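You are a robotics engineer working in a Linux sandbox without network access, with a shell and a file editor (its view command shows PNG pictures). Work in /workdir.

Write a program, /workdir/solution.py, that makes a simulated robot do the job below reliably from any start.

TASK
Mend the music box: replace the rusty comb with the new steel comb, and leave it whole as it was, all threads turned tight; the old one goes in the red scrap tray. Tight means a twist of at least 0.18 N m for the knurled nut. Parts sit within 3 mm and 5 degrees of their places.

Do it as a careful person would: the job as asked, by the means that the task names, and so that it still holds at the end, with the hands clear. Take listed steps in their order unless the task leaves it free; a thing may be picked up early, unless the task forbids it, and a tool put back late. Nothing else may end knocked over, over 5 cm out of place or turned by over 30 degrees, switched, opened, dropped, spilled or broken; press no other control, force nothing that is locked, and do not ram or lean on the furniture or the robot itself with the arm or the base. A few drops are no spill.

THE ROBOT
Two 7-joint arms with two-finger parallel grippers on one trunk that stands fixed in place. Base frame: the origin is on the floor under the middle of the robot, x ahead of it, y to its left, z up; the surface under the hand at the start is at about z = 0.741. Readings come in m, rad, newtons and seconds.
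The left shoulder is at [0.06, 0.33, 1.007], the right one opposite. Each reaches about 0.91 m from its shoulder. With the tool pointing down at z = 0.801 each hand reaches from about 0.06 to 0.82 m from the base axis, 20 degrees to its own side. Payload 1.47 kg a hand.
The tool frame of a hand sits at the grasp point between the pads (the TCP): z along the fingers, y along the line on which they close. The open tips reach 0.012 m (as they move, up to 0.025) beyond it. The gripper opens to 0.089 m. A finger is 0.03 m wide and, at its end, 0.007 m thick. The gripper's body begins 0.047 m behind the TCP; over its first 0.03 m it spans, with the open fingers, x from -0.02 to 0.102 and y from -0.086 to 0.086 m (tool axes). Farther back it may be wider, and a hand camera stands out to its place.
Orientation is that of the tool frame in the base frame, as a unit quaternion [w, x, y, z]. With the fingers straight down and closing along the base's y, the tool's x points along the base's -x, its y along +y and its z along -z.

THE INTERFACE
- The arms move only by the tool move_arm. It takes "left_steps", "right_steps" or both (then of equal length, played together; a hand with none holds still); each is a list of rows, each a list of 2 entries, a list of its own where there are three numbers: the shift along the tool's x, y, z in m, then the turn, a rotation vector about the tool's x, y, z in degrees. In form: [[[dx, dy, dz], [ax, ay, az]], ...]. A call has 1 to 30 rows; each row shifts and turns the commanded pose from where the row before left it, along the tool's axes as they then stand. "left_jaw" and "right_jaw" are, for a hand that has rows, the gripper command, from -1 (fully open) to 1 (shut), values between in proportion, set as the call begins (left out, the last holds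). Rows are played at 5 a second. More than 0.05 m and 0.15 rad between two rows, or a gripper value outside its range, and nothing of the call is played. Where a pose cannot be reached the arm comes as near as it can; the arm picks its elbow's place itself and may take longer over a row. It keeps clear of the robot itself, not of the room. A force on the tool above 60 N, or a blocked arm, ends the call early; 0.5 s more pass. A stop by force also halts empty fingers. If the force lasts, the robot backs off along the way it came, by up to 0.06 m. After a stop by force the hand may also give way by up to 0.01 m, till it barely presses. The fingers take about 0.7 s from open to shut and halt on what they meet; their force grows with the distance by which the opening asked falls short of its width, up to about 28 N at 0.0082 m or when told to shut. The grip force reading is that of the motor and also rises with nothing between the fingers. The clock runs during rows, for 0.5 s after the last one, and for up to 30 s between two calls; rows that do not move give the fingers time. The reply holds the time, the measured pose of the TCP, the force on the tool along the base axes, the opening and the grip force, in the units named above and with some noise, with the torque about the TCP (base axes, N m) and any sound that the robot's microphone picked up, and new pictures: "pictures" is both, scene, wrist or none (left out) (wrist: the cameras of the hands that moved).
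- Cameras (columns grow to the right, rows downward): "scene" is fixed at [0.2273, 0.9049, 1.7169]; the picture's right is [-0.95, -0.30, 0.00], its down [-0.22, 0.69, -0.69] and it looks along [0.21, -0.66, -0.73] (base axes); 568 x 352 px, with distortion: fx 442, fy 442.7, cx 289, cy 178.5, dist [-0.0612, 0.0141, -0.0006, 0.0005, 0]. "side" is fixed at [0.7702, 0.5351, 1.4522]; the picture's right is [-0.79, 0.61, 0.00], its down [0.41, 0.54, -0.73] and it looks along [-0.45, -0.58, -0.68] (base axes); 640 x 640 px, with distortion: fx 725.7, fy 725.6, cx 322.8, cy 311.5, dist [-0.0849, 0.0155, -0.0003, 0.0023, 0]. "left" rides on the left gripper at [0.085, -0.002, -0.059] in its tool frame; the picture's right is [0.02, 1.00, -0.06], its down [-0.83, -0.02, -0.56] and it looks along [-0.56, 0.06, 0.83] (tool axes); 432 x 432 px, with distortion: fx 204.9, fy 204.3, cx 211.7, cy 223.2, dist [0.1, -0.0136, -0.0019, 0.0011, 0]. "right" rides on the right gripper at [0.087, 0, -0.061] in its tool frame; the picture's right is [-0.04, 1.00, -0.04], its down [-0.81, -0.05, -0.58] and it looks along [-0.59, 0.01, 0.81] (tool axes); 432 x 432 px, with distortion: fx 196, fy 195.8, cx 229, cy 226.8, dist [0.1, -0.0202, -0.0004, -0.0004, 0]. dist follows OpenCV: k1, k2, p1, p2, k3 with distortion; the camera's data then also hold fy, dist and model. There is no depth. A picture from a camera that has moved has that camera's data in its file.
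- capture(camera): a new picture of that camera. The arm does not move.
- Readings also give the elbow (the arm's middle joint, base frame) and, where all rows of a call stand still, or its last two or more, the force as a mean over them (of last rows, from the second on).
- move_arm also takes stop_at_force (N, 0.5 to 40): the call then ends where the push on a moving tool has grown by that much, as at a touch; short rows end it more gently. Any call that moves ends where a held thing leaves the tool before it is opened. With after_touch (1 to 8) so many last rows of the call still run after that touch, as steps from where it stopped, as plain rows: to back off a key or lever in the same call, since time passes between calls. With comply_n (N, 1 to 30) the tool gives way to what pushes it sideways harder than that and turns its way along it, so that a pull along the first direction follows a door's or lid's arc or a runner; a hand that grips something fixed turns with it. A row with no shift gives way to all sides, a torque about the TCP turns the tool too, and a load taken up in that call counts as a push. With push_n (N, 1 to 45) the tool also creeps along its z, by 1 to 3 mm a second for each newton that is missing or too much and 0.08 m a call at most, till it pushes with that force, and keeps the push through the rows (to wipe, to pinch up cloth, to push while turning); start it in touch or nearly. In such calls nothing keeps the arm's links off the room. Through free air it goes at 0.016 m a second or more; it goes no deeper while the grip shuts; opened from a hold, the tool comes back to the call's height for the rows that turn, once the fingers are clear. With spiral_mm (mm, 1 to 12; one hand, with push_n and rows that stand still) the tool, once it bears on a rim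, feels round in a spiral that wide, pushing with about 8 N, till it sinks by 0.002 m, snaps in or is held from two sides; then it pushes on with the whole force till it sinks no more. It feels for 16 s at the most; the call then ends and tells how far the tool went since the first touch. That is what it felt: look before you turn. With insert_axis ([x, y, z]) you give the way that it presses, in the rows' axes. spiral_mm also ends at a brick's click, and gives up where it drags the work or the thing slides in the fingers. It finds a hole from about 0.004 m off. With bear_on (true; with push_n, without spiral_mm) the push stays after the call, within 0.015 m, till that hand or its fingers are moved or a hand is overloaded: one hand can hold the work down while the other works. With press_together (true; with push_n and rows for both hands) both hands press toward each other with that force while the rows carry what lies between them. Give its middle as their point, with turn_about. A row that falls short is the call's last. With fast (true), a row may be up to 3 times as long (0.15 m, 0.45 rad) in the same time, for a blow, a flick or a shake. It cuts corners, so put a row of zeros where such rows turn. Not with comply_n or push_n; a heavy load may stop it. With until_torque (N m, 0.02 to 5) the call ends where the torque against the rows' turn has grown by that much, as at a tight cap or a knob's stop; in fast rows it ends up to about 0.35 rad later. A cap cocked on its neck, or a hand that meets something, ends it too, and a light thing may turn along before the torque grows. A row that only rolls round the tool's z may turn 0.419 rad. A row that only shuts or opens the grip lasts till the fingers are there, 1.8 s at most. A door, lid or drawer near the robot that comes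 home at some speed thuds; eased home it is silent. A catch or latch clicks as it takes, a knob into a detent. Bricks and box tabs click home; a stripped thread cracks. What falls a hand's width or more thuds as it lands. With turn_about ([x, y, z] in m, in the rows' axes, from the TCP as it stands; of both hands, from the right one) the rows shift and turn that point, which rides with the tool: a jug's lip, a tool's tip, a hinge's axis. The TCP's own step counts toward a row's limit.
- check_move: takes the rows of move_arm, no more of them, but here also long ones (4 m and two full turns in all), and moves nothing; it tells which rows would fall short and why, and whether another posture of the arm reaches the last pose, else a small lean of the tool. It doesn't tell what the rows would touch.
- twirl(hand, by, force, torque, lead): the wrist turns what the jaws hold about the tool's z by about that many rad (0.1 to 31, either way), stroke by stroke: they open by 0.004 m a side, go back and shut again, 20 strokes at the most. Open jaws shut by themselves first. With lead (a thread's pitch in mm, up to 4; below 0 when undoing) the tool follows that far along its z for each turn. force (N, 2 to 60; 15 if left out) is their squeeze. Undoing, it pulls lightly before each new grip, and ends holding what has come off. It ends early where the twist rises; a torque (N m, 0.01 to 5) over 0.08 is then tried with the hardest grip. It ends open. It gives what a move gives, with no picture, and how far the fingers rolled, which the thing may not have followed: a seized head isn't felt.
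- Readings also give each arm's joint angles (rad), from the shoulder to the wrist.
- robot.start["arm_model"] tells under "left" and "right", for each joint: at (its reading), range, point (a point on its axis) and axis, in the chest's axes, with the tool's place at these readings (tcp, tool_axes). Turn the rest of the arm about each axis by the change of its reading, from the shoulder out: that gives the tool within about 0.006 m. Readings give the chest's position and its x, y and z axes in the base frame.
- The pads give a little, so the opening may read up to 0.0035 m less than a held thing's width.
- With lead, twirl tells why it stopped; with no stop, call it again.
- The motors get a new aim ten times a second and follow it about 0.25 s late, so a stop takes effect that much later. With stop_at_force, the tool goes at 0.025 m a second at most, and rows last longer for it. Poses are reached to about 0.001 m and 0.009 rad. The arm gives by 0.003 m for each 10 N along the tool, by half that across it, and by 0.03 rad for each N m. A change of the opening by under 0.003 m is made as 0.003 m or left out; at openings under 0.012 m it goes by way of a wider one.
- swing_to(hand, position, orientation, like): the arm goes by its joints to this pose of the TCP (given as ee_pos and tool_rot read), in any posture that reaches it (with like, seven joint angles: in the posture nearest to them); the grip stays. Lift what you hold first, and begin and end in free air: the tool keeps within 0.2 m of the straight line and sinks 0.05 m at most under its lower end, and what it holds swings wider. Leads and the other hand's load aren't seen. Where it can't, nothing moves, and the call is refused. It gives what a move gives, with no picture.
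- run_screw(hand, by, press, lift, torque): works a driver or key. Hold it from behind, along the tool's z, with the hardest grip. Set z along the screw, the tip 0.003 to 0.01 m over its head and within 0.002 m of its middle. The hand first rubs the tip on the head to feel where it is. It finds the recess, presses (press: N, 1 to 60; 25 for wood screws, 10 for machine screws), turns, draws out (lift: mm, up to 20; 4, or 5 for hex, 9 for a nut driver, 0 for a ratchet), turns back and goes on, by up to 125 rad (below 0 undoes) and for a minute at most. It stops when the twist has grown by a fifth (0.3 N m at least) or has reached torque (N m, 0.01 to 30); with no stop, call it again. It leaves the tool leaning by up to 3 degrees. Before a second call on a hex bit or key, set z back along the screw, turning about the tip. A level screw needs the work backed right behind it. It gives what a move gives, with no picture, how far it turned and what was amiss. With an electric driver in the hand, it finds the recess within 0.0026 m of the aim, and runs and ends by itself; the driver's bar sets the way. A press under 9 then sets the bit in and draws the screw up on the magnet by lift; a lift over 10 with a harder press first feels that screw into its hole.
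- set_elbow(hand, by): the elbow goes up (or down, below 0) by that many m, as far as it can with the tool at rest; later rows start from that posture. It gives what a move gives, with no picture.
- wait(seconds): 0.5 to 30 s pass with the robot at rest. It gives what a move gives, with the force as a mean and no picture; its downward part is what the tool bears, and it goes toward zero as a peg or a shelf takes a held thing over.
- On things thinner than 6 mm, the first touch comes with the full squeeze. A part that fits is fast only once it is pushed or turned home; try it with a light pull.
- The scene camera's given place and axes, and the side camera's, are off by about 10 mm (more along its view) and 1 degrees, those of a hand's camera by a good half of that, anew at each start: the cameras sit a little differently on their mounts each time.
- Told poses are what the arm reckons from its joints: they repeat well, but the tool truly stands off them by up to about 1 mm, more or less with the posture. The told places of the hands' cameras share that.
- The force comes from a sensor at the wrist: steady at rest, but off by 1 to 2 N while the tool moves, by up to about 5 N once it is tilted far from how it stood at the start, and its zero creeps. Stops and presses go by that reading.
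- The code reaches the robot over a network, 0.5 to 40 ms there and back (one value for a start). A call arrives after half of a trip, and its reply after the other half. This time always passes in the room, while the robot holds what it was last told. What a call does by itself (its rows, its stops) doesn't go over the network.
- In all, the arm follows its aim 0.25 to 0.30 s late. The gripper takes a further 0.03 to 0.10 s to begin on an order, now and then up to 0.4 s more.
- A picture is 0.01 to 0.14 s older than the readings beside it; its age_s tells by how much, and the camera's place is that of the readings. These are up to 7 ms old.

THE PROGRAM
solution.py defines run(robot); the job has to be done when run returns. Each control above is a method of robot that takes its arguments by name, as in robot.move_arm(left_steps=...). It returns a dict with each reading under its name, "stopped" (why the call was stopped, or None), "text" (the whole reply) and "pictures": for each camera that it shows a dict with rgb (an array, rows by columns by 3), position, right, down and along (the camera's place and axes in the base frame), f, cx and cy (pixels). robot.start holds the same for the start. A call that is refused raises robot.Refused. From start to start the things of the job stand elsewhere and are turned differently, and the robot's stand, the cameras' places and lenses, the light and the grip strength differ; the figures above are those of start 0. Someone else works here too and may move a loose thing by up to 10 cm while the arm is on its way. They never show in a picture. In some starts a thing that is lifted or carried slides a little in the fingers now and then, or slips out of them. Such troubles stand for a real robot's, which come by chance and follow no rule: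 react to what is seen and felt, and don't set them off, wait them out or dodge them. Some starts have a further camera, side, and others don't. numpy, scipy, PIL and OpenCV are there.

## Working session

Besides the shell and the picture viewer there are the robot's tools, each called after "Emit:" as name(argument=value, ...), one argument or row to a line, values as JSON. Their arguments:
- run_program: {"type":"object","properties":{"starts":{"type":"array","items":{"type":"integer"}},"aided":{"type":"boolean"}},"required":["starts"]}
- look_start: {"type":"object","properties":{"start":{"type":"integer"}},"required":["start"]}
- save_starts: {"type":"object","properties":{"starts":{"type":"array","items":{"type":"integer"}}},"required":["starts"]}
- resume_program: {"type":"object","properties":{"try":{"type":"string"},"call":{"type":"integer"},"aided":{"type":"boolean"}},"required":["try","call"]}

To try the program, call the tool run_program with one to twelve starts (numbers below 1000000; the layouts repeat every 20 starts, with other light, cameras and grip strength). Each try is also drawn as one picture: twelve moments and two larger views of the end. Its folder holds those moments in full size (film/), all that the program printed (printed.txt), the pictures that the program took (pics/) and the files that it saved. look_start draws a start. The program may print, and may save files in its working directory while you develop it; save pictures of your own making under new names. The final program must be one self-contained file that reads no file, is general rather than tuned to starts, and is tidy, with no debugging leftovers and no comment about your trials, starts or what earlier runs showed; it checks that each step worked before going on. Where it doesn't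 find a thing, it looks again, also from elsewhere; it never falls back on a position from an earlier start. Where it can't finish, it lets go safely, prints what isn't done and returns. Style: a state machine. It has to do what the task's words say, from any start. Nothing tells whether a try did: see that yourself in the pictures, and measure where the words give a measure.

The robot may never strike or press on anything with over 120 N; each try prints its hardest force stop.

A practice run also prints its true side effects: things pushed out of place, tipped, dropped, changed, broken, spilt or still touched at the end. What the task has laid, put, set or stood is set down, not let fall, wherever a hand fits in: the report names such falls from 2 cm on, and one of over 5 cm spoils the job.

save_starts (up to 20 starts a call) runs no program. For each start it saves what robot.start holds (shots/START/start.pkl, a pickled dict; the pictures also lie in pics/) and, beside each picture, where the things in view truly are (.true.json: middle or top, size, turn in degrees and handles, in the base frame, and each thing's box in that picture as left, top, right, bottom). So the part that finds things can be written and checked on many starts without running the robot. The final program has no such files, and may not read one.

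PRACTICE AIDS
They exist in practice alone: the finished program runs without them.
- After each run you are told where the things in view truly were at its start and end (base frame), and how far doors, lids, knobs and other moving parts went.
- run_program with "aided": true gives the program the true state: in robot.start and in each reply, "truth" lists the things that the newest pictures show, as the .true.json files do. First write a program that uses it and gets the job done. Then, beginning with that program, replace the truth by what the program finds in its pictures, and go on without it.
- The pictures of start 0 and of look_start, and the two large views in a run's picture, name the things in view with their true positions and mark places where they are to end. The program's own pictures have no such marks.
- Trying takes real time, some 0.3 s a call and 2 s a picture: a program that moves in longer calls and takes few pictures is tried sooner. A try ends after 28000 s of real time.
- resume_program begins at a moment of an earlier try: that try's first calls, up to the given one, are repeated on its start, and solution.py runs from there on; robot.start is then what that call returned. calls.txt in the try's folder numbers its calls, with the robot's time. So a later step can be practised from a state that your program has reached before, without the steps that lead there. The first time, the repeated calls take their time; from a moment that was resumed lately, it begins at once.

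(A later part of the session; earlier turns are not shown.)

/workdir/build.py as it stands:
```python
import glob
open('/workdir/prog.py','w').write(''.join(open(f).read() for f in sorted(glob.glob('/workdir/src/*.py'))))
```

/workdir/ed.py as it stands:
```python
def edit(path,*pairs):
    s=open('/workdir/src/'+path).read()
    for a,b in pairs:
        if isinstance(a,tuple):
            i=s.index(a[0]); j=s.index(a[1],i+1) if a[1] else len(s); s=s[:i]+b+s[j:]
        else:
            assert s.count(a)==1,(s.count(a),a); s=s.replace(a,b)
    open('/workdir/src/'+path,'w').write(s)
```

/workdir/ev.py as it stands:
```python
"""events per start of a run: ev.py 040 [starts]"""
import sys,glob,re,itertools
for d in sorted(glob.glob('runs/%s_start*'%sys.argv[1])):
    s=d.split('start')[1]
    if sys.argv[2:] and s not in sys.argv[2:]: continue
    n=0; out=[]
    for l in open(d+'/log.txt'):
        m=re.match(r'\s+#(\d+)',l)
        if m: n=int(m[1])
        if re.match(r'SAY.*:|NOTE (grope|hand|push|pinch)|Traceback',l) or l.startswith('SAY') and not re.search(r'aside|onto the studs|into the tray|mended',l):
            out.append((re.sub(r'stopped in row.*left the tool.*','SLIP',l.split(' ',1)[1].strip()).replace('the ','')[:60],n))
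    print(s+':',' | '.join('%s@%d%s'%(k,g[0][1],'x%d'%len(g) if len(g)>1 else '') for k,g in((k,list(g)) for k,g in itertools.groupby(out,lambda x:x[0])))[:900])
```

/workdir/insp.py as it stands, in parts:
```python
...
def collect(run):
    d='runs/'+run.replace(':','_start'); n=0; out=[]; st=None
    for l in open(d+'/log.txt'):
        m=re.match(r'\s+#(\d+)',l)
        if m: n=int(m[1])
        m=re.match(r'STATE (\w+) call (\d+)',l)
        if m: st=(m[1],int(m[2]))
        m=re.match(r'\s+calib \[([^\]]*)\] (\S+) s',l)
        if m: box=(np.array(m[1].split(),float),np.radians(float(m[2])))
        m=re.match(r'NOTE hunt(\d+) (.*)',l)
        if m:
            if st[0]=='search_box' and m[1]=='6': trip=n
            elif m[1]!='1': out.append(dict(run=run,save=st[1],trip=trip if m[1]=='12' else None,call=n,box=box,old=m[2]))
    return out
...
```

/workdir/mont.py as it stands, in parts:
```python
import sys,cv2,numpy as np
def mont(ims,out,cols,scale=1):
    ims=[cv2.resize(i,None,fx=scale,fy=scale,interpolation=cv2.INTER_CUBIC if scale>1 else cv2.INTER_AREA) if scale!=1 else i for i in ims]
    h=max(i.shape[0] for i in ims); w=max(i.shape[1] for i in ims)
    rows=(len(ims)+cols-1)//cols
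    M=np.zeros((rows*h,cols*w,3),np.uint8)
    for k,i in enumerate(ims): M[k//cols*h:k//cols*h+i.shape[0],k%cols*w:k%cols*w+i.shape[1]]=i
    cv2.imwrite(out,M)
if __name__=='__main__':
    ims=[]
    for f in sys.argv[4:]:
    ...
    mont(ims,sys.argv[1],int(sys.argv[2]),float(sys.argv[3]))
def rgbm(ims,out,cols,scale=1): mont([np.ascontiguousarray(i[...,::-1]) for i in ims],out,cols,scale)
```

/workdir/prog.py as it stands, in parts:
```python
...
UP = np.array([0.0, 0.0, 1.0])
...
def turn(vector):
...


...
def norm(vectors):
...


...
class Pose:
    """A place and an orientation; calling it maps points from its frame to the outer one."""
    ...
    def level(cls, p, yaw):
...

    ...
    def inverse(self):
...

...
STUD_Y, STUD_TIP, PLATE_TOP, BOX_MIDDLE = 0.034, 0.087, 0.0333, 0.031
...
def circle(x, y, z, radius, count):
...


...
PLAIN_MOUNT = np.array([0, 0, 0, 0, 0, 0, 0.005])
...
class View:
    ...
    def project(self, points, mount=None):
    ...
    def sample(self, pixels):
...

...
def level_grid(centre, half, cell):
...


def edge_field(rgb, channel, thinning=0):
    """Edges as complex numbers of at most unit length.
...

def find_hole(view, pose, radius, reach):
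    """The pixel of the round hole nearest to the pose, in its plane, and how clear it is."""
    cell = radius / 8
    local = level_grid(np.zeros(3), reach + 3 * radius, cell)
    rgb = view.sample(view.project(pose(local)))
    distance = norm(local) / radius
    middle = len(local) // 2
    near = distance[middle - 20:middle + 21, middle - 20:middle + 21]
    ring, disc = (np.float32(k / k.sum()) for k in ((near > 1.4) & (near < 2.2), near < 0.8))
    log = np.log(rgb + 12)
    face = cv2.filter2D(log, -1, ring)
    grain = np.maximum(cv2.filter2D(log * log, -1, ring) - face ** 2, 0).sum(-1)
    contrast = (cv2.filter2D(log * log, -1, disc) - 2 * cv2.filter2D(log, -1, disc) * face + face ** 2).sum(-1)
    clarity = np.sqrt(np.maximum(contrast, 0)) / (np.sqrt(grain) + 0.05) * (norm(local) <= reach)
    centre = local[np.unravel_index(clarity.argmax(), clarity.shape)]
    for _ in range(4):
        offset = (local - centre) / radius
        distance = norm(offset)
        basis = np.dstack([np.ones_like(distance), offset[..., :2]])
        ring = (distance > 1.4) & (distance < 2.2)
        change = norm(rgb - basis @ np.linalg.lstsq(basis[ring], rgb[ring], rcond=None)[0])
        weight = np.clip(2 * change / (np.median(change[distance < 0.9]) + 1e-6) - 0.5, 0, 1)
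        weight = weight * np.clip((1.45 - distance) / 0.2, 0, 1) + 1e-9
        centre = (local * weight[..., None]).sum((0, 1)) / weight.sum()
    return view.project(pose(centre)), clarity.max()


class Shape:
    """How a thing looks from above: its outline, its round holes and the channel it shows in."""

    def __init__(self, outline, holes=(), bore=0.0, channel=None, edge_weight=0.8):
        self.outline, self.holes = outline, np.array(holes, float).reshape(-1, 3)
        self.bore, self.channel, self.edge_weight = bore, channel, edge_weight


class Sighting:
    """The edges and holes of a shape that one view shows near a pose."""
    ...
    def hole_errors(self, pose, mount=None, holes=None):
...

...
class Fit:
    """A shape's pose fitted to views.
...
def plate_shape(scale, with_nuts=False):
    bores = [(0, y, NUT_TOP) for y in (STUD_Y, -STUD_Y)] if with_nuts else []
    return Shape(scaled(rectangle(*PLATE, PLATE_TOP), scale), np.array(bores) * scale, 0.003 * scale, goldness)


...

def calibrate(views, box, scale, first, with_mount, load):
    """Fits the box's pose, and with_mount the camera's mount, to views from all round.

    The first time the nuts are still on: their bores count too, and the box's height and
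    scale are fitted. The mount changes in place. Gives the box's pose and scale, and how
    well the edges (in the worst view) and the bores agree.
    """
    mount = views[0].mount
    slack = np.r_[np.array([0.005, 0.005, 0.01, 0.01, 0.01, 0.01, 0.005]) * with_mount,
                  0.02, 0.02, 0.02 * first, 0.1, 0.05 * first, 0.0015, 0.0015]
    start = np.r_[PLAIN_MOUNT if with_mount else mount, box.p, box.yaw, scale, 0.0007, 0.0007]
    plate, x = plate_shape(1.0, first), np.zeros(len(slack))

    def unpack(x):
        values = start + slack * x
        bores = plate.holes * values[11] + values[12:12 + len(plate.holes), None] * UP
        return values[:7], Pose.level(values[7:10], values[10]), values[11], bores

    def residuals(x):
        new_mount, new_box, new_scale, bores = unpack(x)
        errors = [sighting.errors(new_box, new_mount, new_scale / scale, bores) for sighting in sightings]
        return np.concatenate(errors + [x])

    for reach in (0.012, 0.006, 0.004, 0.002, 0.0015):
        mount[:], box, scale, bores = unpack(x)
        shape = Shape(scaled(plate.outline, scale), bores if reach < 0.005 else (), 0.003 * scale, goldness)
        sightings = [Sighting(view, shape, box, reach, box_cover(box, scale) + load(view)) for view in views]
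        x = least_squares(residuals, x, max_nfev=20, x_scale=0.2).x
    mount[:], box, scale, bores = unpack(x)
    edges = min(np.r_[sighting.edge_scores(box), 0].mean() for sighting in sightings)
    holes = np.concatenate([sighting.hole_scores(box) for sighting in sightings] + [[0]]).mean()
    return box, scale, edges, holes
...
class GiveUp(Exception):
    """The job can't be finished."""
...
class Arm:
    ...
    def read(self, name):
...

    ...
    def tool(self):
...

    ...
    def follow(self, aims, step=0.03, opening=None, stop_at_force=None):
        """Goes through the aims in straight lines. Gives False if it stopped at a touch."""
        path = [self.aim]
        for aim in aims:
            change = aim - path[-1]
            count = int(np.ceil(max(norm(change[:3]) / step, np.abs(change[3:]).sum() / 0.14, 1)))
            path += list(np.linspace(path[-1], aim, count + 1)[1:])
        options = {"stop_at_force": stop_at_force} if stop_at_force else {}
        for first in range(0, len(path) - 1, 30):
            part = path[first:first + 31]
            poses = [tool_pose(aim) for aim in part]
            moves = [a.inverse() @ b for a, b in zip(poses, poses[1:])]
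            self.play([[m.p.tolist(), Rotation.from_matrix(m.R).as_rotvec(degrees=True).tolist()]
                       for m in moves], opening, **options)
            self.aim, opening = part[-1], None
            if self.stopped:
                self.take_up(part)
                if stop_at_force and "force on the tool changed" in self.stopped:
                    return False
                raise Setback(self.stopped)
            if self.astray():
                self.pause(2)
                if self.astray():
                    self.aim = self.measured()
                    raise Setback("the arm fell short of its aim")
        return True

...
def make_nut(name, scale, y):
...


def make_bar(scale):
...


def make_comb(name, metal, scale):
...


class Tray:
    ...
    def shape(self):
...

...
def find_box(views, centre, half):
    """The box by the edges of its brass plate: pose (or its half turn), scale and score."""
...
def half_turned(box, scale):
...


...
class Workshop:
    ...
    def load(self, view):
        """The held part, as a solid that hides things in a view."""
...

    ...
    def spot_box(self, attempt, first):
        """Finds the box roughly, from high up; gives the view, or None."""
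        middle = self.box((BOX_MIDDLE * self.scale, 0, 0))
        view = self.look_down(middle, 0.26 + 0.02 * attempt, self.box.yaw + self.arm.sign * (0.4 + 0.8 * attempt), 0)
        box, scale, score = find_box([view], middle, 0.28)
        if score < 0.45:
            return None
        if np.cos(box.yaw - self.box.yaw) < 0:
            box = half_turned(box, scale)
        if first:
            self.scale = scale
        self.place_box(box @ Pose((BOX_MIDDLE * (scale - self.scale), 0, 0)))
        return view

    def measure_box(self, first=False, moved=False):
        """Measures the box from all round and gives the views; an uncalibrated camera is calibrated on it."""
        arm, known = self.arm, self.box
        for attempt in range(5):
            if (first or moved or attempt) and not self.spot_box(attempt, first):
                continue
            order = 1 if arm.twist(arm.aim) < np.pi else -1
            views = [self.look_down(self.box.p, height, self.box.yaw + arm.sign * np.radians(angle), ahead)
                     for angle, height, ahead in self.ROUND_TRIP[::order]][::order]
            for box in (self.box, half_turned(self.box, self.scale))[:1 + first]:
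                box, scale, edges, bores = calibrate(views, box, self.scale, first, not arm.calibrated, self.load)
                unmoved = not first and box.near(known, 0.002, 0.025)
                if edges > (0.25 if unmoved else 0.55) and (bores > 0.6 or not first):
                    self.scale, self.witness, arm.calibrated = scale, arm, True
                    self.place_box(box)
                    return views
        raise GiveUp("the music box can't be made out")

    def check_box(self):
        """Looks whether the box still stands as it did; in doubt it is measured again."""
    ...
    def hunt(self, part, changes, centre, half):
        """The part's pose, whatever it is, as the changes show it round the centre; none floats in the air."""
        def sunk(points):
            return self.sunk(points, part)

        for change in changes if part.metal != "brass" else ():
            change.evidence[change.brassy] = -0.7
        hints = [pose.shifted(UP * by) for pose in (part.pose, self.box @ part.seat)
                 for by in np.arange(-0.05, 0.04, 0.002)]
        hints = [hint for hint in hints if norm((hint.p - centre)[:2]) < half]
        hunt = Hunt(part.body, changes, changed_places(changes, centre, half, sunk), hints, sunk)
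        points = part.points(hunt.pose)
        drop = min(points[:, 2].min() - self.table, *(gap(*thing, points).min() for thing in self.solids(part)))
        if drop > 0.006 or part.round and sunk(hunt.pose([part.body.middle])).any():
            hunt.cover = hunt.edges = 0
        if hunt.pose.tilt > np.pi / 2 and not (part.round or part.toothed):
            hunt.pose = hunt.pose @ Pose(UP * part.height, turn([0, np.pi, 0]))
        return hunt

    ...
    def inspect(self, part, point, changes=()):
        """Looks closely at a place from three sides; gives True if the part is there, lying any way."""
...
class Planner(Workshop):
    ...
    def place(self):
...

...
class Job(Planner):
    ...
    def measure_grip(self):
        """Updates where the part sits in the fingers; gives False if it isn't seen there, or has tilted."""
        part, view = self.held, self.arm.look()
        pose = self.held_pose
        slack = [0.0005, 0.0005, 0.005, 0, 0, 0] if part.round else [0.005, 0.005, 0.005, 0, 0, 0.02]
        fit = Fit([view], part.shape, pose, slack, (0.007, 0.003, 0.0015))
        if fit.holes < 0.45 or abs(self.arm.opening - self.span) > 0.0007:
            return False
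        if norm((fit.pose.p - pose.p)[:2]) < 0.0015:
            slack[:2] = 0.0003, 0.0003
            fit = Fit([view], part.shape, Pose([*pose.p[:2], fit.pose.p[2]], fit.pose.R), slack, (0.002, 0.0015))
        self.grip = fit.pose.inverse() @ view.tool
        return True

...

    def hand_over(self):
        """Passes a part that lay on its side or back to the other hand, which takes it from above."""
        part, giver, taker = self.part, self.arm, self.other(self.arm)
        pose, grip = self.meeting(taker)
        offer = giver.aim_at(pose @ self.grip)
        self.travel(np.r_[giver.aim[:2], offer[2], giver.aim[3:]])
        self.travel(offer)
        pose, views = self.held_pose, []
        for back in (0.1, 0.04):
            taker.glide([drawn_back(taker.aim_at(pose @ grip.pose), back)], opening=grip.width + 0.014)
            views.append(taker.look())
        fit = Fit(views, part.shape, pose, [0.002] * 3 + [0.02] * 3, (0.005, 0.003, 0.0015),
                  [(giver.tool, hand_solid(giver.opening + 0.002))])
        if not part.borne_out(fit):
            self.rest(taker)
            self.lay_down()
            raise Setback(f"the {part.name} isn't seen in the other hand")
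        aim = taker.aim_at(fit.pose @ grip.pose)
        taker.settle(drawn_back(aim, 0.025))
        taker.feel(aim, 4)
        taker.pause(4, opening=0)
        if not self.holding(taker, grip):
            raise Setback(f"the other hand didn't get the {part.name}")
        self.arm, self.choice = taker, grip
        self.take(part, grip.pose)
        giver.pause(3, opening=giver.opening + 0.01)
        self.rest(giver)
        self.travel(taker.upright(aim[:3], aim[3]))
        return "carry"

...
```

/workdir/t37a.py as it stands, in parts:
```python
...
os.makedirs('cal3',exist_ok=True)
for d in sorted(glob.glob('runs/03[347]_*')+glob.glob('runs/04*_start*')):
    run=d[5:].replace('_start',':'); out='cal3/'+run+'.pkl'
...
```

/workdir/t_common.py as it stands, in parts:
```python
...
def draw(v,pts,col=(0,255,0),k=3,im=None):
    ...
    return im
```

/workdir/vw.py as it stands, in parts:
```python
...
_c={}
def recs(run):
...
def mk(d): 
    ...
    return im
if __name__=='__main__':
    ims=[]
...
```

View /workdir/v/a.png

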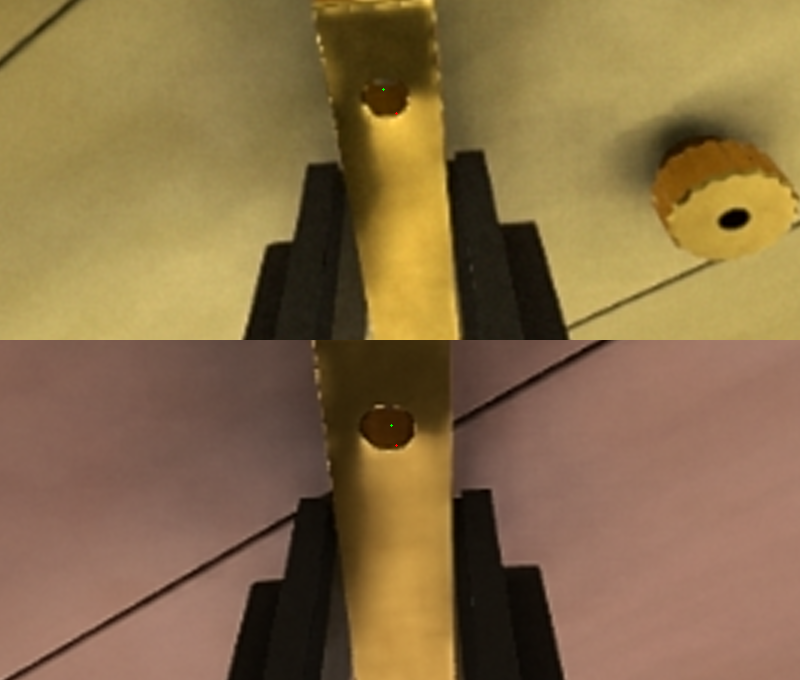

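```bash
cd /workdir
cat > t39a.py <<'EOF'
"""collect in-hand views with the grip as expected at the grasp -> inhand/<run>.pkl"""
from vw import *
import vw,re,os
os.makedirs('inhand',exist_ok=True)
for d in sorted(glob.glob('runs/03[347]_*')+glob.glob('runs/04*_start*')):
    run=d[5:].replace('_start',':'); out='inhand/'+run+'.pkl'
    if os.path.exists(out) or not os.path.exists(d+'/log.txt'): continue
    R=recs(run); grip=None; C=[]; seen=set()
    for l in open(d+'/log.txt'):
        m=re.match(r'\s+calib .* s (\S+) e',l)
        if m: s=float(m[1])
        m=re.match(r'STATE (\w+)',l)
        if m:
            st=m[1]
            if st in('locate','hand_over'): grip=None
        m=re.match(r'\s+fit \[(\d+)\] n\d+ h[12] \[([^\]]*)\] yaw (\S+) tilt \S+ d \[([^\]]*)\]',l)
        if m and R[int(m[1])]['held'] and m[1] not in seen:
            seen.add(m[1]); r=R[int(m[1])]
            if st=='grasp': grip=Pose.level(np.array(m[2].split(),float)-np.array(m[4].split(),float)/1e3,np.radians(float(m[3]))).inverse()@Pose(r['p'],r['R'])
            if grip is not None: C.append(dict(r,truth=None,run=run,s=s,grip=(grip.p,grip.R)))
    pickle.dump(C,open(out,'wb')); print(len(C),end=' '); vw._c.clear()
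EOF
python3 t39a.py
cat > t39.py <<'EOF'
from vw import *
import prog
old=prog.find_hole
def new(view, pose, radius, reach):
    cell = radius / 8
    local = level_grid(np.zeros(3), reach + 3 * radius, cell)
    rgb = view.sample(view.project(pose(local)))
    distance = norm(local) / radius
    middle = len(local) // 2
    near = distance[middle - 20:middle + 21, middle - 20:middle + 21]
    ring, core = (np.float32(k / k.sum()) for k in ((near > 1.4) & (near < 2.2), near < 0.8))
    log = np.log(rgb + 12)
    hue = (log @ np.float32(HUE))[..., None] * np.float32([1, 1, 1])
    found = []
    for tone, values in ((log, rgb), (hue, hue)):
        face = cv2.filter2D(tone, -1, ring)
        grain = np.maximum(cv2.filter2D(tone * tone, -1, ring) - face ** 2, 0).sum(-1)
        contrast = (cv2.filter2D(tone * tone, -1, core) - 2 * cv2.filter2D(tone, -1, core) * face + face ** 2).sum(-1)
        found.append((np.sqrt(np.maximum(contrast, 0)) / (np.sqrt(grain) + 0.05) * (norm(local) <= reach), values))
    clarity, rgb = max(found, key=lambda pair: min(pair[0].max(), CAP))
    centre = local[np.unravel_index(clarity.argmax(), clarity.shape)]
    for _ in range(4):
        offset = (local - centre) / radius
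        distance = norm(offset)
        basis = np.dstack([np.ones_like(distance), offset[..., :2]])
        ring = (distance > 1.4) & (distance < 2.2)
        change = norm(rgb - basis @ np.linalg.lstsq(basis[ring], rgb[ring], rcond=None)[0])
        weight = np.clip(2 * change / (np.median(change[distance < 0.9]) + 1e-6) - 0.5, 0, 1)
        weight = weight * np.clip((1.45 - distance) / 0.2, 0, 1) + 1e-9
        centre = (local * weight[..., None]).sum((0, 1)) / weight.sum()
    return view.project(pose(centre)), clarity.max()
HUE=[1,-1,0]; CAP=4
def evaluate(fns):
    out=[]
    for f in sorted(glob.glob('inhand/*')):
        parts={}
        for r in pickle.load(open(f,'rb')):
            n=r['held']
            if n not in parts: parts[n]=make_bar(r['s']) if 'bar' in n else make_nut(n,r['s'],0) if 'nut' in n else make_comb(n,'steel',r['s'])
            part=parts[n]; v=mk(r); pose=v.tool@Pose(*r['grip']).inverse(); row=[]
            for fn in fns:
                prog.find_hole=fn
                fit=Fit([v],part.shape,pose,[0.0005,0.0005,0.005,0,0,0] if part.round else [.005,.005,.005,0,0,.02],(.007,.003,.0015))
                row.append(np.r_[(fit.pose.p-pose.p)@v.tool.R*1e3,fit.edges,fit.holes])
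            out.append((r['run'],r['call'],'nut' if 'nut' in n else n,r['state'],np.array(row)))
    return out
def report(out):
    for n in sorted({o[2] for o in out}):
        A=np.array([o[4] for o in out if o[2]==n]); print(n,len(A))
        for k in range(A.shape[1]): print('   |x|>1.2:',(np.abs(A[:,k,0])>1.2).sum(),'|x|>2:',(np.abs(A[:,k,0])>2).sum(),'rms',np.sqrt((A[:,k,:3]**2).mean(0)).round(2),'h<.9',(A[:,k,4]<.9).sum(),'h<.7',(A[:,k,4]<.7).sum(),'h<.45',(A[:,k,4]<.45).sum())
if __name__=='__main__':
    out=evaluate([old,new]); pickle.dump(out,open('t39.pkl','wb')); report(out)
EOF
time python3 t39.py
```

```text
23 2 0 21 5 2 14 5 21 23 5 0 8 5 5 5 0 8 8 8 8 5 14 12 12 12 15 13 13 12 13 12 12 12 22 12 12 47 12 13 19 0 16 18 12 12 clamp bar 158
   |x|>1.2: 83 |x|>2: 50 rms [3.18 0.57 1.82] h<.9 75 h<.7 54 h<.45 0
   |x|>1.2: 31 |x|>2: 3 rms [0.93 0.46 0.65] h<.9 1 h<.7 0 h<.45 0
nut 185
   |x|>1.2: 0 |x|>2: 0 rms [0.08 0.38 0.32] h<.9 0 h<.7 0 h<.45 0
   |x|>1.2: 0 |x|>2: 0 rms [0.08 0.38 0.32] h<.9 0 h<.7 0 h<.45 0
rusty comb 33
   |x|>1.2: 3 |x|>2: 0 rms [0.72 0.47 1.48] h<.9 0 h<.7 0 h<.45 0
   |x|>1.2: 3 |x|>2: 0 rms [0.72 0.47 1.48] h<.9 0 h<.7 0 h<.45 0
steel comb 152
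   |x|>1.2: 12 |x|>2: 1 rms [0.71 0.51 0.72] h<.9 2 h<.7 0 h<.45 0
   |x|>1.2: 11 |x|>2: 1 rms [0.67 0.51 0.73] h<.9 0 h<.7 0 h<.45 0
real	1m27.303s
user	1m25.942s
sys	0m1.346s
```

```bash
cd /workdir && python3 - <<'EOF'
import pickle,numpy as np
np.set_printoptions(precision=2,suppress=True,linewidth=200)
out=pickle.load(open('t39.pkl','rb'))
for n in ('clamp bar','steel comb'):
    A=np.array([o[4] for o in out if o[2]==n]); ch=np.abs(A[:,0]-A[:,1]).max(1)>1e-6
    print(n,'changed',ch.sum(),'mean new',A[ch,1].mean(0),'sd',A[ch,1].std(0),'| unchanged',A[~ch,1].mean(0),A[~ch,1].std(0))
import itertools
for run,g in itertools.groupby(out,lambda o:o[0]):
    g=list(g); b=[o[4][1,0] for o in g if o[2]=='clamp bar']; c=[o[4][1,0] for o in g if o[2]=='steel comb']
    if b and np.abs(b).max()>1.2: print(run,np.round(b[:12],1),np.round(c[:3],1))
EOF
```

```text
clamp bar changed 106 mean new [-0.57  0.28  0.07  0.82  1.  ] sd [0.68 0.36 0.63 0.06 0.01] | unchanged [-0.63  0.23  0.23  0.87  0.99] [0.79 0.4  0.65 0.06 0.02]
steel comb changed 18 mean new [ 0.04 -0.04 -0.34  0.86  1.  ] sd [0.39 0.31 0.34 0.05 0.  ] | unchanged [-0.35  0.33 -0.01  0.86  1.  ] [0.61 0.41 0.76 0.06 0.01]
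033:164 [-0.6 -0.6 -0.2 -0.5 -1.3 -0.6] [0.6 0.3]
033:176 [-1.1 -1.2 -1.1 -1.3 -0.4] [-0.6 -0.6 -0.2]
034:181 [-0.4 -0.7 -1.3] [ 0.1  0.5 -0.2]
037:204 [-1.5 -2.  -1.4 -2. ] [-0.4 -0.5 -0.4]
037:205 [-1.7 -2.1 -3.4 -3. ] [-1.3 -1.5  0. ]
037:209 [-0.9 -1.3 -0.7] [-0.7 -0.4 -0.9]
037:210 [-1.7 -1.  -1.2] [-0.2 -0.3  0.2]
037:211 [-0.7 -1.5 -1. ] [-0.6 -0.4 -0.7]
040:212 [ 0.5  0.4  0.6  0.7  0.   0.1  0.1  0.   0.3 -0.5 -0.9 -1.4] [-0.8 -1.1 -1.3]
040:214 [-0.7 -1.4 -0.9] [ 0.  -0.2  0.5]
040:215 [-0.4 -1.6 -1.1 -1.3 -1.9 -2.  -0.6 -1.4 -1.6 -0.5 -0.9 -1. ] [-0.6 -0.6 -0.7]
040:217 [-0.9 -1.3 -0.8] [-0.3 -0.7 -0.1]
040:218 [ 0.7  0.2 -0.2  0.7  0.8  0.4 -1.3  0.2 -0.5] [0.2 0.  0.3]
```

```bash
cd /workdir && cat > t40.py <<'EOF'
from t39 import *
prog.find_hole=new; ims=[]
for run,i in (('037:205',2),('037:204',1),('040:215',5)):
    r=[r for r in pickle.load(open('inhand/%s.pkl'%run,'rb')) if 'bar' in r['held']][i]; v=mk(r); bar=make_bar(r['s']); pose=v.tool@Pose(*r['grip']).inverse()
    S=Sighting(v,bar.shape,pose,0.005); print(run,r['call'],S.clarity,S.hole_errors(pose).round(1).tolist())
    for k in (0,1):
        im=draw(v,pose(circle(*bar.shape.holes[k],bar.shape.bore,24)[:,:3]),k=8); im=draw(v,S.hole_pixels,(255,0,0),k=8,im=im); im=draw(v,pose(bar.shape.outline[:,:3]),k=8,im=im)
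        u=(v.project(pose(bar.shape.holes[k]))*8).astype(int); ims.append(im[u[1]-170:,u[0]-170:][:340,:340].copy())
rgbm(ims[::2]+ims[1::2],'v/a.png',3,1)
EOF
python3 t40.py
```

```text
037:205 291 [ 4.454  15.7115] [[0.3, -3.2], [0.6, 0.1]]
037:204 359 [20.9292  5.6673] [[-0.2, -1.2], [-0.7, -3.1]]
040:215 424 [18.3228  4.5616] [[-0.3, -1.2], [0.2, -2.9]]
```

View /workdir/v/a.png

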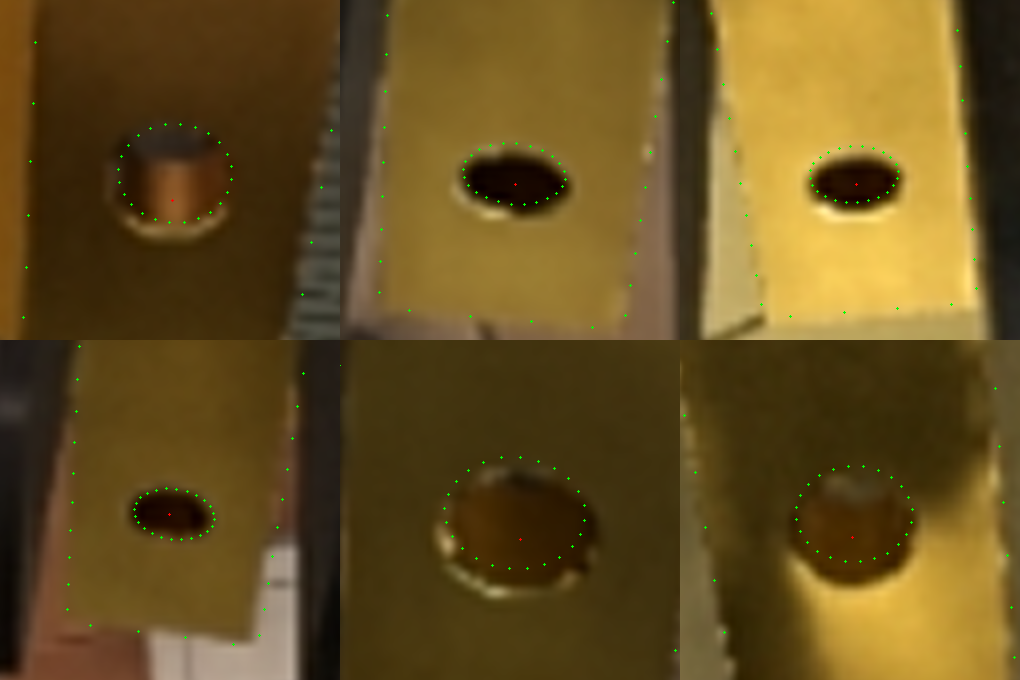

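```bash
cd /workdir && cat > t41.py <<'EOF'
from t39 import *
def make(rad,sig,thin,below=99):
  def f(view, pose, radius, reach):
    local = level_grid(np.zeros(3), reach + 3 * radius, radius / 8)
    rgb = view.sample(view.project(pose(local)))
    near = level_grid(np.zeros(3), 2.5, 1 / 8) @ [1, 1j, 0]; d=np.abs(near)
    ring, core = (np.float32(k / k.sum()) for k in ((d > 1.4) & (d < 2.2), d < 0.8))
    log = np.log(rgb + 12)
    clarity = 0
    for tone in (log, log[..., [0,0,0]] - log[..., [1,1,1]]):
        face = cv2.filter2D(tone, -1, ring)
        grain = np.maximum(cv2.filter2D(tone * tone, -1, ring) - face ** 2, 0).sum(-1)
        contrast = (cv2.filter2D(tone * tone, -1, core) - 2 * cv2.filter2D(tone, -1, core) * face + face ** 2).sum(-1)
        clarity = np.maximum(clarity, np.sqrt(np.maximum(contrast, 0)) / (np.sqrt(grain) + 0.05) * (norm(local) <= reach))
    if clarity.max()>below: return new(view,pose,radius,reach)
    centre = local[np.unravel_index(clarity.argmax(), clarity.shape)]
    field = edge_field(rgb, None, thin); rim = np.exp(2j * np.angle(near) - ((d - rad) / sig) ** 2)
    score = cv2.filter2D(field.real, -1, rim.real) + cv2.filter2D(field.imag, -1, rim.imag)
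    score = score * (norm(local - centre) < 0.7 * radius)
    weight = np.maximum(score - 0.8 * score.max(), 1e-12)
    centre = (local * weight[..., None]).sum((0, 1)) / weight.sum()
    return view.project(pose(centre)), clarity.max()
  return f
if __name__=='__main__':
    out=evaluate([make(1.05,.2,0),make(1.05,.2,0,8),make(1.05,.3,2)]); pickle.dump(out,open('t41.pkl','wb')); report(out)
    for n in ('clamp bar','steel comb'): A=np.array([o[4] for o in out if o[2]==n]); print(A[:,:,0].mean(0),A[:,:,0].std(0))
EOF
time python3 t41.py
```

```text
clamp bar 158
   |x|>1.2: 21 |x|>2: 5 rms [0.93 0.51 0.73] h<.9 2 h<.7 0 h<.45 0
   |x|>1.2: 19 |x|>2: 5 rms [0.92 0.5  0.74] h<.9 2 h<.7 0 h<.45 0
   |x|>1.2: 14 |x|>2: 2 rms [0.8  0.48 0.63] h<.9 2 h<.7 0 h<.45 0
nut 185
   |x|>1.2: 0 |x|>2: 0 rms [0.08 0.38 0.32] h<.9 0 h<.7 0 h<.45 0
   |x|>1.2: 0 |x|>2: 0 rms [0.08 0.38 0.32] h<.9 0 h<.7 0 h<.45 0
   |x|>1.2: 0 |x|>2: 0 rms [0.08 0.38 0.32] h<.9 0 h<.7 0 h<.45 0
rusty comb 33
   |x|>1.2: 3 |x|>2: 0 rms [0.73 0.46 1.49] h<.9 0 h<.7 0 h<.45 0
   |x|>1.2: 3 |x|>2: 0 rms [0.73 0.47 1.48] h<.9 0 h<.7 0 h<.45 0
   |x|>1.2: 4 |x|>2: 0 rms [0.75 0.45 1.5 ] h<.9 0 h<.7 0 h<.45 0
steel comb 152
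   |x|>1.2: 4 |x|>2: 0 rms [0.57 0.54 0.76] h<.9 0 h<.7 0 h<.45 0
   |x|>1.2: 8 |x|>2: 0 rms [0.67 0.52 0.8 ] h<.9 0 h<.7 0 h<.45 0
   |x|>1.2: 5 |x|>2: 0 rms [0.55 0.51 0.8 ] h<.9 0 h<.7 0 h<.45 0
[-0.1181 -0.0186 -0.3111] [0.9274 0.9156 0.7418]
[0.1607 0.0754 0.0844] [0.5458 0.6687 0.5463]
real	3m4.515s
user	2m59.991s
sys	0m1.297s
```

```bash
cd /workdir && cat > /tmp/e1.py <<'EOF'
import sys; sys.path.insert(0,'/workdir')
from ed import edit
src=open('/workdir/src/b_vision.py').read()
a,b=src.index('def find_hole('),src.index('class Shape:')
new='''def hole_clarity(tone):
    """How far a disc of eight cells' radius round each cell stands out from the ring about it."""
    near = norm(level_grid(np.zeros(3), 2.5, 1 / 8))
    ring, core = (np.float32(k / k.sum()) for k in ((near > 1.4) & (near < 2.2), near < 0.8))
    face = cv2.filter2D(tone, -1, ring)
    grain = np.maximum(cv2.filter2D(tone * tone, -1, ring) - face ** 2, 0).sum(-1)
    contrast = (cv2.filter2D(tone * tone, -1, core) - 2 * cv2.filter2D(tone, -1, core) * face + face ** 2).sum(-1)
    return np.sqrt(np.maximum(contrast, 0)) / (np.sqrt(grain) + 0.05)


def find_hole(view, pose, radius, reach):
    """The pixel of the round hole nearest to the pose, in its plane, and how clear it is.

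    On a shadow's edge its hue shows it better than its darkness.
    """
    local = level_grid(np.zeros(3), reach + 3 * radius, radius / 8)
    rgb, within = view.sample(view.project(pose(local))), norm(local) <= reach
    log = np.log(rgb + 12)
    hue = np.dstack([log[..., 0] - log[..., 1]] * 3)
    clarity, tone = max((hole_clarity(log) * within, rgb), (hole_clarity(hue) * within, hue),
                        key=lambda pair: min(pair[0].max(), 4))
    centre = local[np.unravel_index(clarity.argmax(), clarity.shape)]
    for _ in range(4):
        offset = (local - centre) / radius
        distance = norm(offset)
        basis = np.dstack([np.ones_like(distance), offset[..., :2]])
        ring = (distance > 1.4) & (distance < 2.2)
        change = norm(tone - basis @ np.linalg.lstsq(basis[ring], tone[ring], rcond=None)[0])
        weight = np.clip(2 * change / (np.median(change[distance < 0.9]) + 1e-6) - 0.5, 0, 1)
        weight = weight * np.clip((1.45 - distance) / 0.2, 0, 1) + 1e-9
        centre = (local * weight[..., None]).sum((0, 1)) / weight.sum()
    return view.project(pose(centre)), clarity.max()


'''
open('/workdir/src/b_vision.py','w').write(src[:a]+new+src[b:])
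edit('e_job.py',
('''[:2]) < 0.0015:
            slack''','''[:2]) < 0.0025 + 0.001 * self.setbacks:
            slack'''),
('''        if hunt.pose.tilt > np.pi / 2 and not (part.round or part.toothed):
            hunt.pose = hunt.pose @ Pose(UP * part.height, turn([0, np.pi, 0]))
''','''        if not (part.round or part.toothed):
            if hunt.pose.tilt > np.pi / 2:
                hunt.pose = hunt.pose @ Pose(UP * part.height, turn([0, np.pi, 0]))
            if hunt.pose.R[:, 1] @ part.pose.R[:, 1] < 0:
                hunt.pose = hunt.pose @ Pose(R=turn(UP * np.pi))
'''))
EOF
python3 /tmp/e1.py && python3 build.py; cat > t37.py <<'EOF'
"""capture range of the first calibration under extra height / mount errors"""
from vw import *
import prog,inspect,time
src=inspect.getsource(prog.calibrate)
def variant(reaches,wide):
    g=dict(prog.__dict__); exec(src.replace('(0.012, 0.006, 0.004, 0.002, 0.0015)',str(reaches)).replace('0.003 * scale, goldness','0.003 * scale, yellowness if reach > %g else goldness'%wide),g); return g['calibrate']
V=[prog.calibrate,variant((0.035,0.02,0.012,0.006,0.004,0.002,0.0015),1),variant((0.035,0.02,0.012,0.006,0.004,0.002,0.0015),0.015)]
rng=np.random.default_rng(int(sys.argv[1])); res=[]
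for f in sorted(glob.glob('cal3/*')):
    D=pickle.load(open(f,'rb')); _,p,yaw,s,e,h,m=D['cal']
    if e<.5: p,yaw,s=np.array([.42,.184,.72]),.105,.98
    dz=rng.choice([-1,1])*rng.uniform(.015,.035); mount=PLAIN_MOUNT.copy(); views=[mk(r) for r in D['first']]
    for v in views: v.mount=mount
    box,sc,score=find_box(views[:1],Pose.level(p,yaw)((.03,0,dz)),.2)
    if np.cos(box.yaw-yaw)<0: box=half_turned(box,sc)
    row=[]
    for fn in V:
        b,s2,e2,h2=fn(views[1:],box,sc,True,True,lambda v:[]); row.append(e2>.55 and h2>.6)
        if row[-1] and e>.5 and norm(b.p-p)>.004: print('ACCEPTED OFF',f,b.p-p)
    res.append(row)
    if not all(row[1:]) or e<.5: print(f[5:12],'dz %.0f'%(dz*1e3),np.int8(row),b.p,mount)
print(np.sum(res,0),len(res))
EOF
(python3 t37.py 1 > /tmp/a1 2>&1 &  python3 t37.py 2 > /tmp/a2 2>&1; wait); cat /tmp/a1 /tmp/a2
```

```text
ACCEPTED OFF cal3/033:160.pkl [ 0.     -0.     -0.0047]
033:160 dz -34 [0 1 0] [0.4061 0.0509 0.73  ] [-0.     -0.0024  0.0007 -0.0065  0.0109  0.0015  0.0058]
ACCEPTED OFF cal3/033:162.pkl [-0.     -0.      0.0043]
ACCEPTED OFF cal3/033:162.pkl [-0.     -0.      0.0043]
ACCEPTED OFF cal3/033:162.pkl [-0.     -0.      0.0042]
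ACCEPTED OFF cal3/033:172.pkl [ 0.     -0.      0.0044]
ACCEPTED OFF cal3/033:172.pkl [ 0.     -0.      0.0044]
ACCEPTED OFF cal3/033:172.pkl [ 0.     -0.      0.0044]
033:176 dz -21 [0 0 0] [0.5528 0.0451 0.7564] [ 0.0056  0.0017  0.0146 -0.0041 -0.0016  0.0091  0.0083]
034:185 dz -35 [0 0 0] [ 0.4304 -0.0702  0.7377] [-0.0008  0.0027  0.0156  0.0005  0.0047  0.0027  0.0083]
ACCEPTED OFF cal3/037:201.pkl [0.     0.     0.0041]
ACCEPTED OFF cal3/037:201.pkl [0.     0.     0.0041]
ACCEPTED OFF cal3/037:201.pkl [0.     0.     0.0041]
037:205 dz -32 [0 0 0] [ 0.4286 -0.0698  0.7328] [ 0.0019 -0.0009  0.0076 -0.      0.0017 -0.0023  0.0018]
ACCEPTED OFF cal3/037:206.pkl [ 0.0001  0.     -0.0045]
ACCEPTED OFF cal3/037:206.pkl [ 0.0001  0.     -0.0045]
ACCEPTED OFF cal3/037:206.pkl [ 0.0001  0.     -0.0045]
ACCEPTED OFF cal3/037:207.pkl [-0.      0.      0.0048]
ACCEPTED OFF cal3/037:207.pkl [-0.      0.      0.0048]
ACCEPTED OFF cal3/037:207.pkl [-0.      0.      0.0048]
ACCEPTED OFF cal3/037:209.pkl [0.     0.     0.0048]
ACCEPTED OFF cal3/037:209.pkl [0.     0.     0.0048]
ACCEPTED OFF cal3/037:210.pkl [ 0.     -0.     -0.0045]
ACCEPTED OFF cal3/037:210.pkl [ 0.     -0.     -0.0045]
ACCEPTED OFF cal3/037:210.pkl [ 0.     -0.     -0.0045]
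ACCEPTED OFF cal3/040:213.pkl [ 0.0001 -0.0001  0.0044]
ACCEPTED OFF cal3/040:213.pkl [ 0.0001 -0.0001  0.0044]
ACCEPTED OFF cal3/040:213.pkl [ 0.0001 -0.0001  0.0044]
ACCEPTED OFF cal3/040:215.pkl [-0.     -0.     -0.0042]
ACCEPTED OFF cal3/040:215.pkl [-0.     -0.     -0.0042]
ACCEPTED OFF cal3/040:215.pkl [-0.     -0.     -0.0042]
ACCEPTED OFF cal3/040:216.pkl [-0.      0.      0.0049]
ACCEPTED OFF cal3/040:216.pkl [-0.      0.      0.0049]
ACCEPTED OFF cal3/040:216.pkl [-0.      0.      0.0049]
040:219 dz -28 [1 1 1] [0.4192 0.1844 0.7198] [-0.0065  0.0041  0.0158 -0.0096  0.0129 -0.0028  0.0029]
040:223 dz -31 [0 0 0] [0.4435 0.0658 0.7575] [-0.0003 -0.0014  0.0042  0.0067 -0.003  -0.0004  0.0036]
[32 42 41] 46
ACCEPTED OFF cal3/033:161.pkl [-0.     -0.     -0.0044]
ACCEPTED OFF cal3/033:161.pkl [-0.     -0.     -0.0044]
ACCEPTED OFF cal3/033:161.pkl [-0.     -0.     -0.0044]
ACCEPTED OFF cal3/033:172.pkl [ 0.     -0.      0.0041]
ACCEPTED OFF cal3/033:172.pkl [ 0.     -0.      0.0041]
ACCEPTED OFF cal3/033:172.pkl [ 0.     -0.      0.0041]
033:176 dz -23 [0 0 0] [0.5546 0.0989 0.7542] [ 0.0061  0.0023  0.0161 -0.0003 -0.0043  0.0071  0.0082]
ACCEPTED OFF cal3/034:183.pkl [0.     0.     0.0048]
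ACCEPTED OFF cal3/034:183.pkl [0.     0.     0.0048]
ACCEPTED OFF cal3/034:183.pkl [0.     0.     0.0048]
ACCEPTED OFF cal3/034:185.pkl [ 0.     -0.      0.0042]
ACCEPTED OFF cal3/034:185.pkl [ 0.     -0.      0.0042]
ACCEPTED OFF cal3/034:198.pkl [0.    0.    0.006]
ACCEPTED OFF cal3/034:198.pkl [0.    0.    0.006]
ACCEPTED OFF cal3/034:199.pkl [ 0.      0.     -0.0047]
ACCEPTED OFF cal3/034:199.pkl [ 0.      0.     -0.0047]
ACCEPTED OFF cal3/034:199.pkl [ 0.      0.     -0.0047]
ACCEPTED OFF cal3/037:202.pkl [-0.     -0.      0.0054]
037:202 dz 27 [0 0 1] [ 0.5231 -0.0188  0.752 ] [ 0.0014  0.0075  0.006  -0.0045 -0.009   0.0154  0.0057]
ACCEPTED OFF cal3/037:203.pkl [ 0.     -0.      0.0054]
ACCEPTED OFF cal3/037:203.pkl [ 0.     -0.      0.0054]
ACCEPTED OFF cal3/037:203.pkl [ 0.     -0.      0.0054]
ACCEPTED OFF cal3/037:204.pkl [-0.     -0.     -0.0043]
ACCEPTED OFF cal3/037:204.pkl [-0.     -0.     -0.0043]
ACCEPTED OFF cal3/037:204.pkl [-0.     -0.     -0.0043]
ACCEPTED OFF cal3/037:206.pkl [ 0.0001  0.     -0.0051]
ACCEPTED OFF cal3/037:206.pkl [ 0.0001  0.     -0.0051]
ACCEPTED OFF cal3/037:206.pkl [ 0.0001  0.     -0.0051]
ACCEPTED OFF cal3/037:207.pkl [-0.      0.      0.0044]
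ACCEPTED OFF cal3/037:207.pkl [-0.      0.      0.0044]
ACCEPTED OFF cal3/037:207.pkl [-0.      0.      0.0044]
ACCEPTED OFF cal3/040:212.pkl [0.     0.0001 0.0042]
ACCEPTED OFF cal3/040:212.pkl [0.     0.0001 0.0041]
ACCEPTED OFF cal3/040:212.pkl [0.     0.0001 0.0041]
ACCEPTED OFF cal3/040:214.pkl [-0.      0.     -0.0051]
ACCEPTED OFF cal3/040:214.pkl [-0.      0.     -0.0051]
ACCEPTED OFF cal3/040:218.pkl [-0.     -0.      0.0042]
ACCEPTED OFF cal3/040:218.pkl [-0.     -0.      0.0042]
ACCEPTED OFF cal3/040:218.pkl [-0.     -0.      0.0042]
040:219 dz -27 [1 1 1] [0.4192 0.1844 0.7199] [-0.0065  0.0042  0.0157 -0.0096  0.0129 -0.0028  0.0029]
040:223 dz -25 [0 0 0] [0.4465 0.0045 0.7585] [ 0.     -0.0009  0.0077  0.0074 -0.0049 -0.0004 -0.0025]
[35 43 44] 46
```

```bash
cd /workdir && cat > /tmp/e1.py <<'EOF'
import sys; sys.path.insert(0,'/workdir')
from ed import edit
edit('b_vision.py',
('def calibrate(views, box, scale, first, with_mount, load):','def calibrate(views, box, scale, first, with_mount, load, wide):'),
('''    scale are fitted. The mount changes in place. Gives the box's pose and scale, and how
    well the edges (in the worst view) and the bores agree.
''','''    scale are fitted. With wide, edges are sought farther off. The mount changes in place.
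    Gives the box's pose and scale, and how well the edges (in the worst view) and the bores agree.
'''),
('for reach in (0.012, 0.006, 0.004, 0.002, 0.0015):','for reach in (0.035, 0.02) * wide + (0.012, 0.006, 0.004, 0.002, 0.0015):'))
edit('e_job.py',
('''        """Finds the box roughly, from high up; gives the view, or None."""
        middle = self.box((BOX_MIDDLE * self.scale, 0, 0))
''','''        """Finds the box roughly, from high up; at first its height isn't known, so the attempts try several."""
        middle = self.box((BOX_MIDDLE * self.scale, 0, first * 0.015 * attempt * (-1) ** attempt))
'''),
('''            return None
        if np.cos(box.yaw''','''            return False
        if np.cos(box.yaw'''),
('''(scale - self.scale), 0, 0)))
        return view
''','''(scale - self.scale), 0, 0)))
        return True
'''),
('''            for box in (self.box, half_turned(self.box, self.scale))[:1 + first]:
                box, scale, edges, bores = calibrate(views, box, self.scale, first, not arm.calibrated, self.load)
''','''            for wide, box in product((False, True), (self.box, half_turned(self.box, self.scale))[:1 + first]):
                box, scale, edges, bores = calibrate(views, box, self.scale, first, not arm.calibrated, self.load, wide)
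'''),
('''                    return views
        raise GiveUp("the music box can't''','''                    return views
            if not arm.calibrated:
                arm.mount[:] = PLAIN_MOUNT
        raise GiveUp("the music box can't'''))
EOF
python3 /tmp/e1.py && python3 build.py && grep -n "spot_box" prog.py; n=$(grep -n "isn't fast" runs/040_start214/log.txt | cut -d: -f1); sed -n "$((n-32)),$((n))p" runs/040_start214/log.txt | grep -v "view\|pictures" | sed 's/ j \[[^]]*\]//; s/move_ //' | cut -c1-215
```

```text
1304:    def spot_box(self, attempt, first):
1322:            if (first or moved or attempt) and not self.spot_box(attempt, first):
      fit [353] n170 h0 [ 0.4293 -0.0235  0.7356] yaw -15.8 tilt 0.0 d [0.6 0.5 0. ] e 0.86 h 0.00
   #354 1133.5 l n1 {} p [0.419, -0.0567, 0.8658] F [0.5, -0.3, -0.9] T [0.02, 0.05, -0.02] w 0.027  
      fit [355] n28 h1 [ 0.4194 -0.0567  0.8373] yaw 179.0 tilt 0.3 d [ 0.1  0.  -0.2] e 0.26 h 1.00
      fit [355] n28 h1 [ 0.4194 -0.0568  0.8373] yaw 179.0 tilt 0.3 d [ 0.1 -0.   0. ] e 0.26 h 1.00
   #356 1135.1 l n1 {} p [0.4192, -0.0578, 0.8586] F [0.3, -0.3, -0.7] T [0.02, 0.02, -0.03] w 0.027  
   #357 1135.9 l n1 {} p [0.4197, -0.0569, 0.857] F [0.5, -0.4, -0.6] T [0.03, 0.05, -0.02] w 0.027  
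   #358 1136.7 l n1 {} p [0.4186, -0.0577, 0.8579] F [0.6, -0.5, -0.8] T [0.05, 0.06, -0.02] w 0.027  
   #359 1137.9 l n3 {} p [0.4189, -0.0576, 0.8581] F [0.4, -0.4, -0.77] T [0.05, 0.03, -0.02] w 0.027  
   #360 1140.4 l n15 {'stop_at_force': 6} p [0.4192, -0.0576, 0.8459] F [0.5, -0.6, 0.1] T [0.08, -0.04, -0.01] w 0.027 stopped in row 10 (left hand): the force on the tool changed by as much as was asked; the comma
   #361 1141.7 l n3 {} p [0.4192, -0.0575, 0.8459] F [0.28, -0.5, -0.24] T [-0.04, -0.23, -0.03] w 0.027  
   #362 1142.5 l n1 {} p [0.4192, -0.0576, 0.8459] F [-0.22, -0.16, -0.35] T [-0.04, -0.21, -0.03] w 0.027  
STATE tighten call 362 t 1142.5 [] grip [ 0.  -0.3 28.5]
   #363 1143.8 l n3 {'left_jaw': 0.17278902233825244} p [0.4187, -0.0574, 0.8462] F [0.16, -0.38, -0.23] T [0.03, 0.0, -0.02] w 0.0369  
   #364 1144.6 l n1 {} p [0.4198, -0.058, 0.8497] F [0.4, -0.5, -0.2] T [0.05, 0.03, -0.02] w 0.0369  
   #365 1196.5 twirl l n0 {'hand': 'left', 'by': 14, 'force': 20, 'lead': 1.1, 'torque': 0.24} p [0.4195, -0.0573, 0.8492] F [0.3, -0.19, -0.32] T [0.03, 0.03, -0.02] w 0.0407  ['fingers rolled: 13.998', 'strokes: 6
   #366 1256.8 twirl l n0 {'hand': 'left', 'by': 14, 'force': 20, 'lead': 1.1, 'torque': 0.24} p [0.4188, -0.0572, 0.8501] F [0.36, -0.38, -0.2] T [0.02, 0.03, -0.02] w 0.0407  ['fingers rolled: 13.998', 'strokes: 6
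   #367 1301.4 twirl l n0 {'hand': 'left', 'by': 14, 'force': 20, 'lead': 1.1, 'torque': 0.24} p [0.4188, -0.0569, 0.8521] F [0.14, -0.39, 0.35] T [0.04, -0.01, -0.04] w 0.0 the grip shut on nothing ['fingers rolled
   #368 1303.2 l n6 {} p [0.4182, -0.0567, 0.8927] F [0.1, -0.3, -0.6] T [0.02, -0.01, -0.03] w 0.0  
STATE check_seat call 368 t 1303.2 [] grip [ 0.  -0.3 28.5]
   #369 1306.4 l n13 {'left_jaw': 0.7303370786516854} p [0.4191, -0.0571, 0.8983] F [0.1, -0.3, -0.7] T [0.02, -0.01, -0.03] w 0.0122  
      fit [370] n170 h0 [ 0.4286 -0.0233  0.7356] yaw -15.9 tilt 0.0 d [-0.1  0.6  0. ] e 0.74 h 0.00
   #371 1309.6 l n9 {'stop_at_force': 4} p [0.4193, -0.0575, 0.8651] F [0.0, -0.4, -0.5] T [0.03, -0.03, -0.03] w 0.0122  
   #372 1313.3 l n30 {'stop_at_force': 3} p [0.4196, -0.0574, 0.8529] F [-0.1, -0.1, -0.1] T [0.03, -0.01, -0.03] w 0.0122 stopped in row 16 (left hand): the force on the tool changed by as much as was asked; the co
   #373 1314.2 l n2 {} p [0.4197, -0.0574, 0.8529] F [0.08, -0.28, -0.39] T [0.05, -0.02, -0.03] w 0.0122  
   #374 1316.0 l n6 {} p [0.4191, -0.0574, 0.9032] F [0.0, -0.4, -0.7] T [0.03, -0.04, -0.03] w 0.0122  
NOTE rise -0.2
SAY check_seat: the right nut isn't fast on its seat
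```

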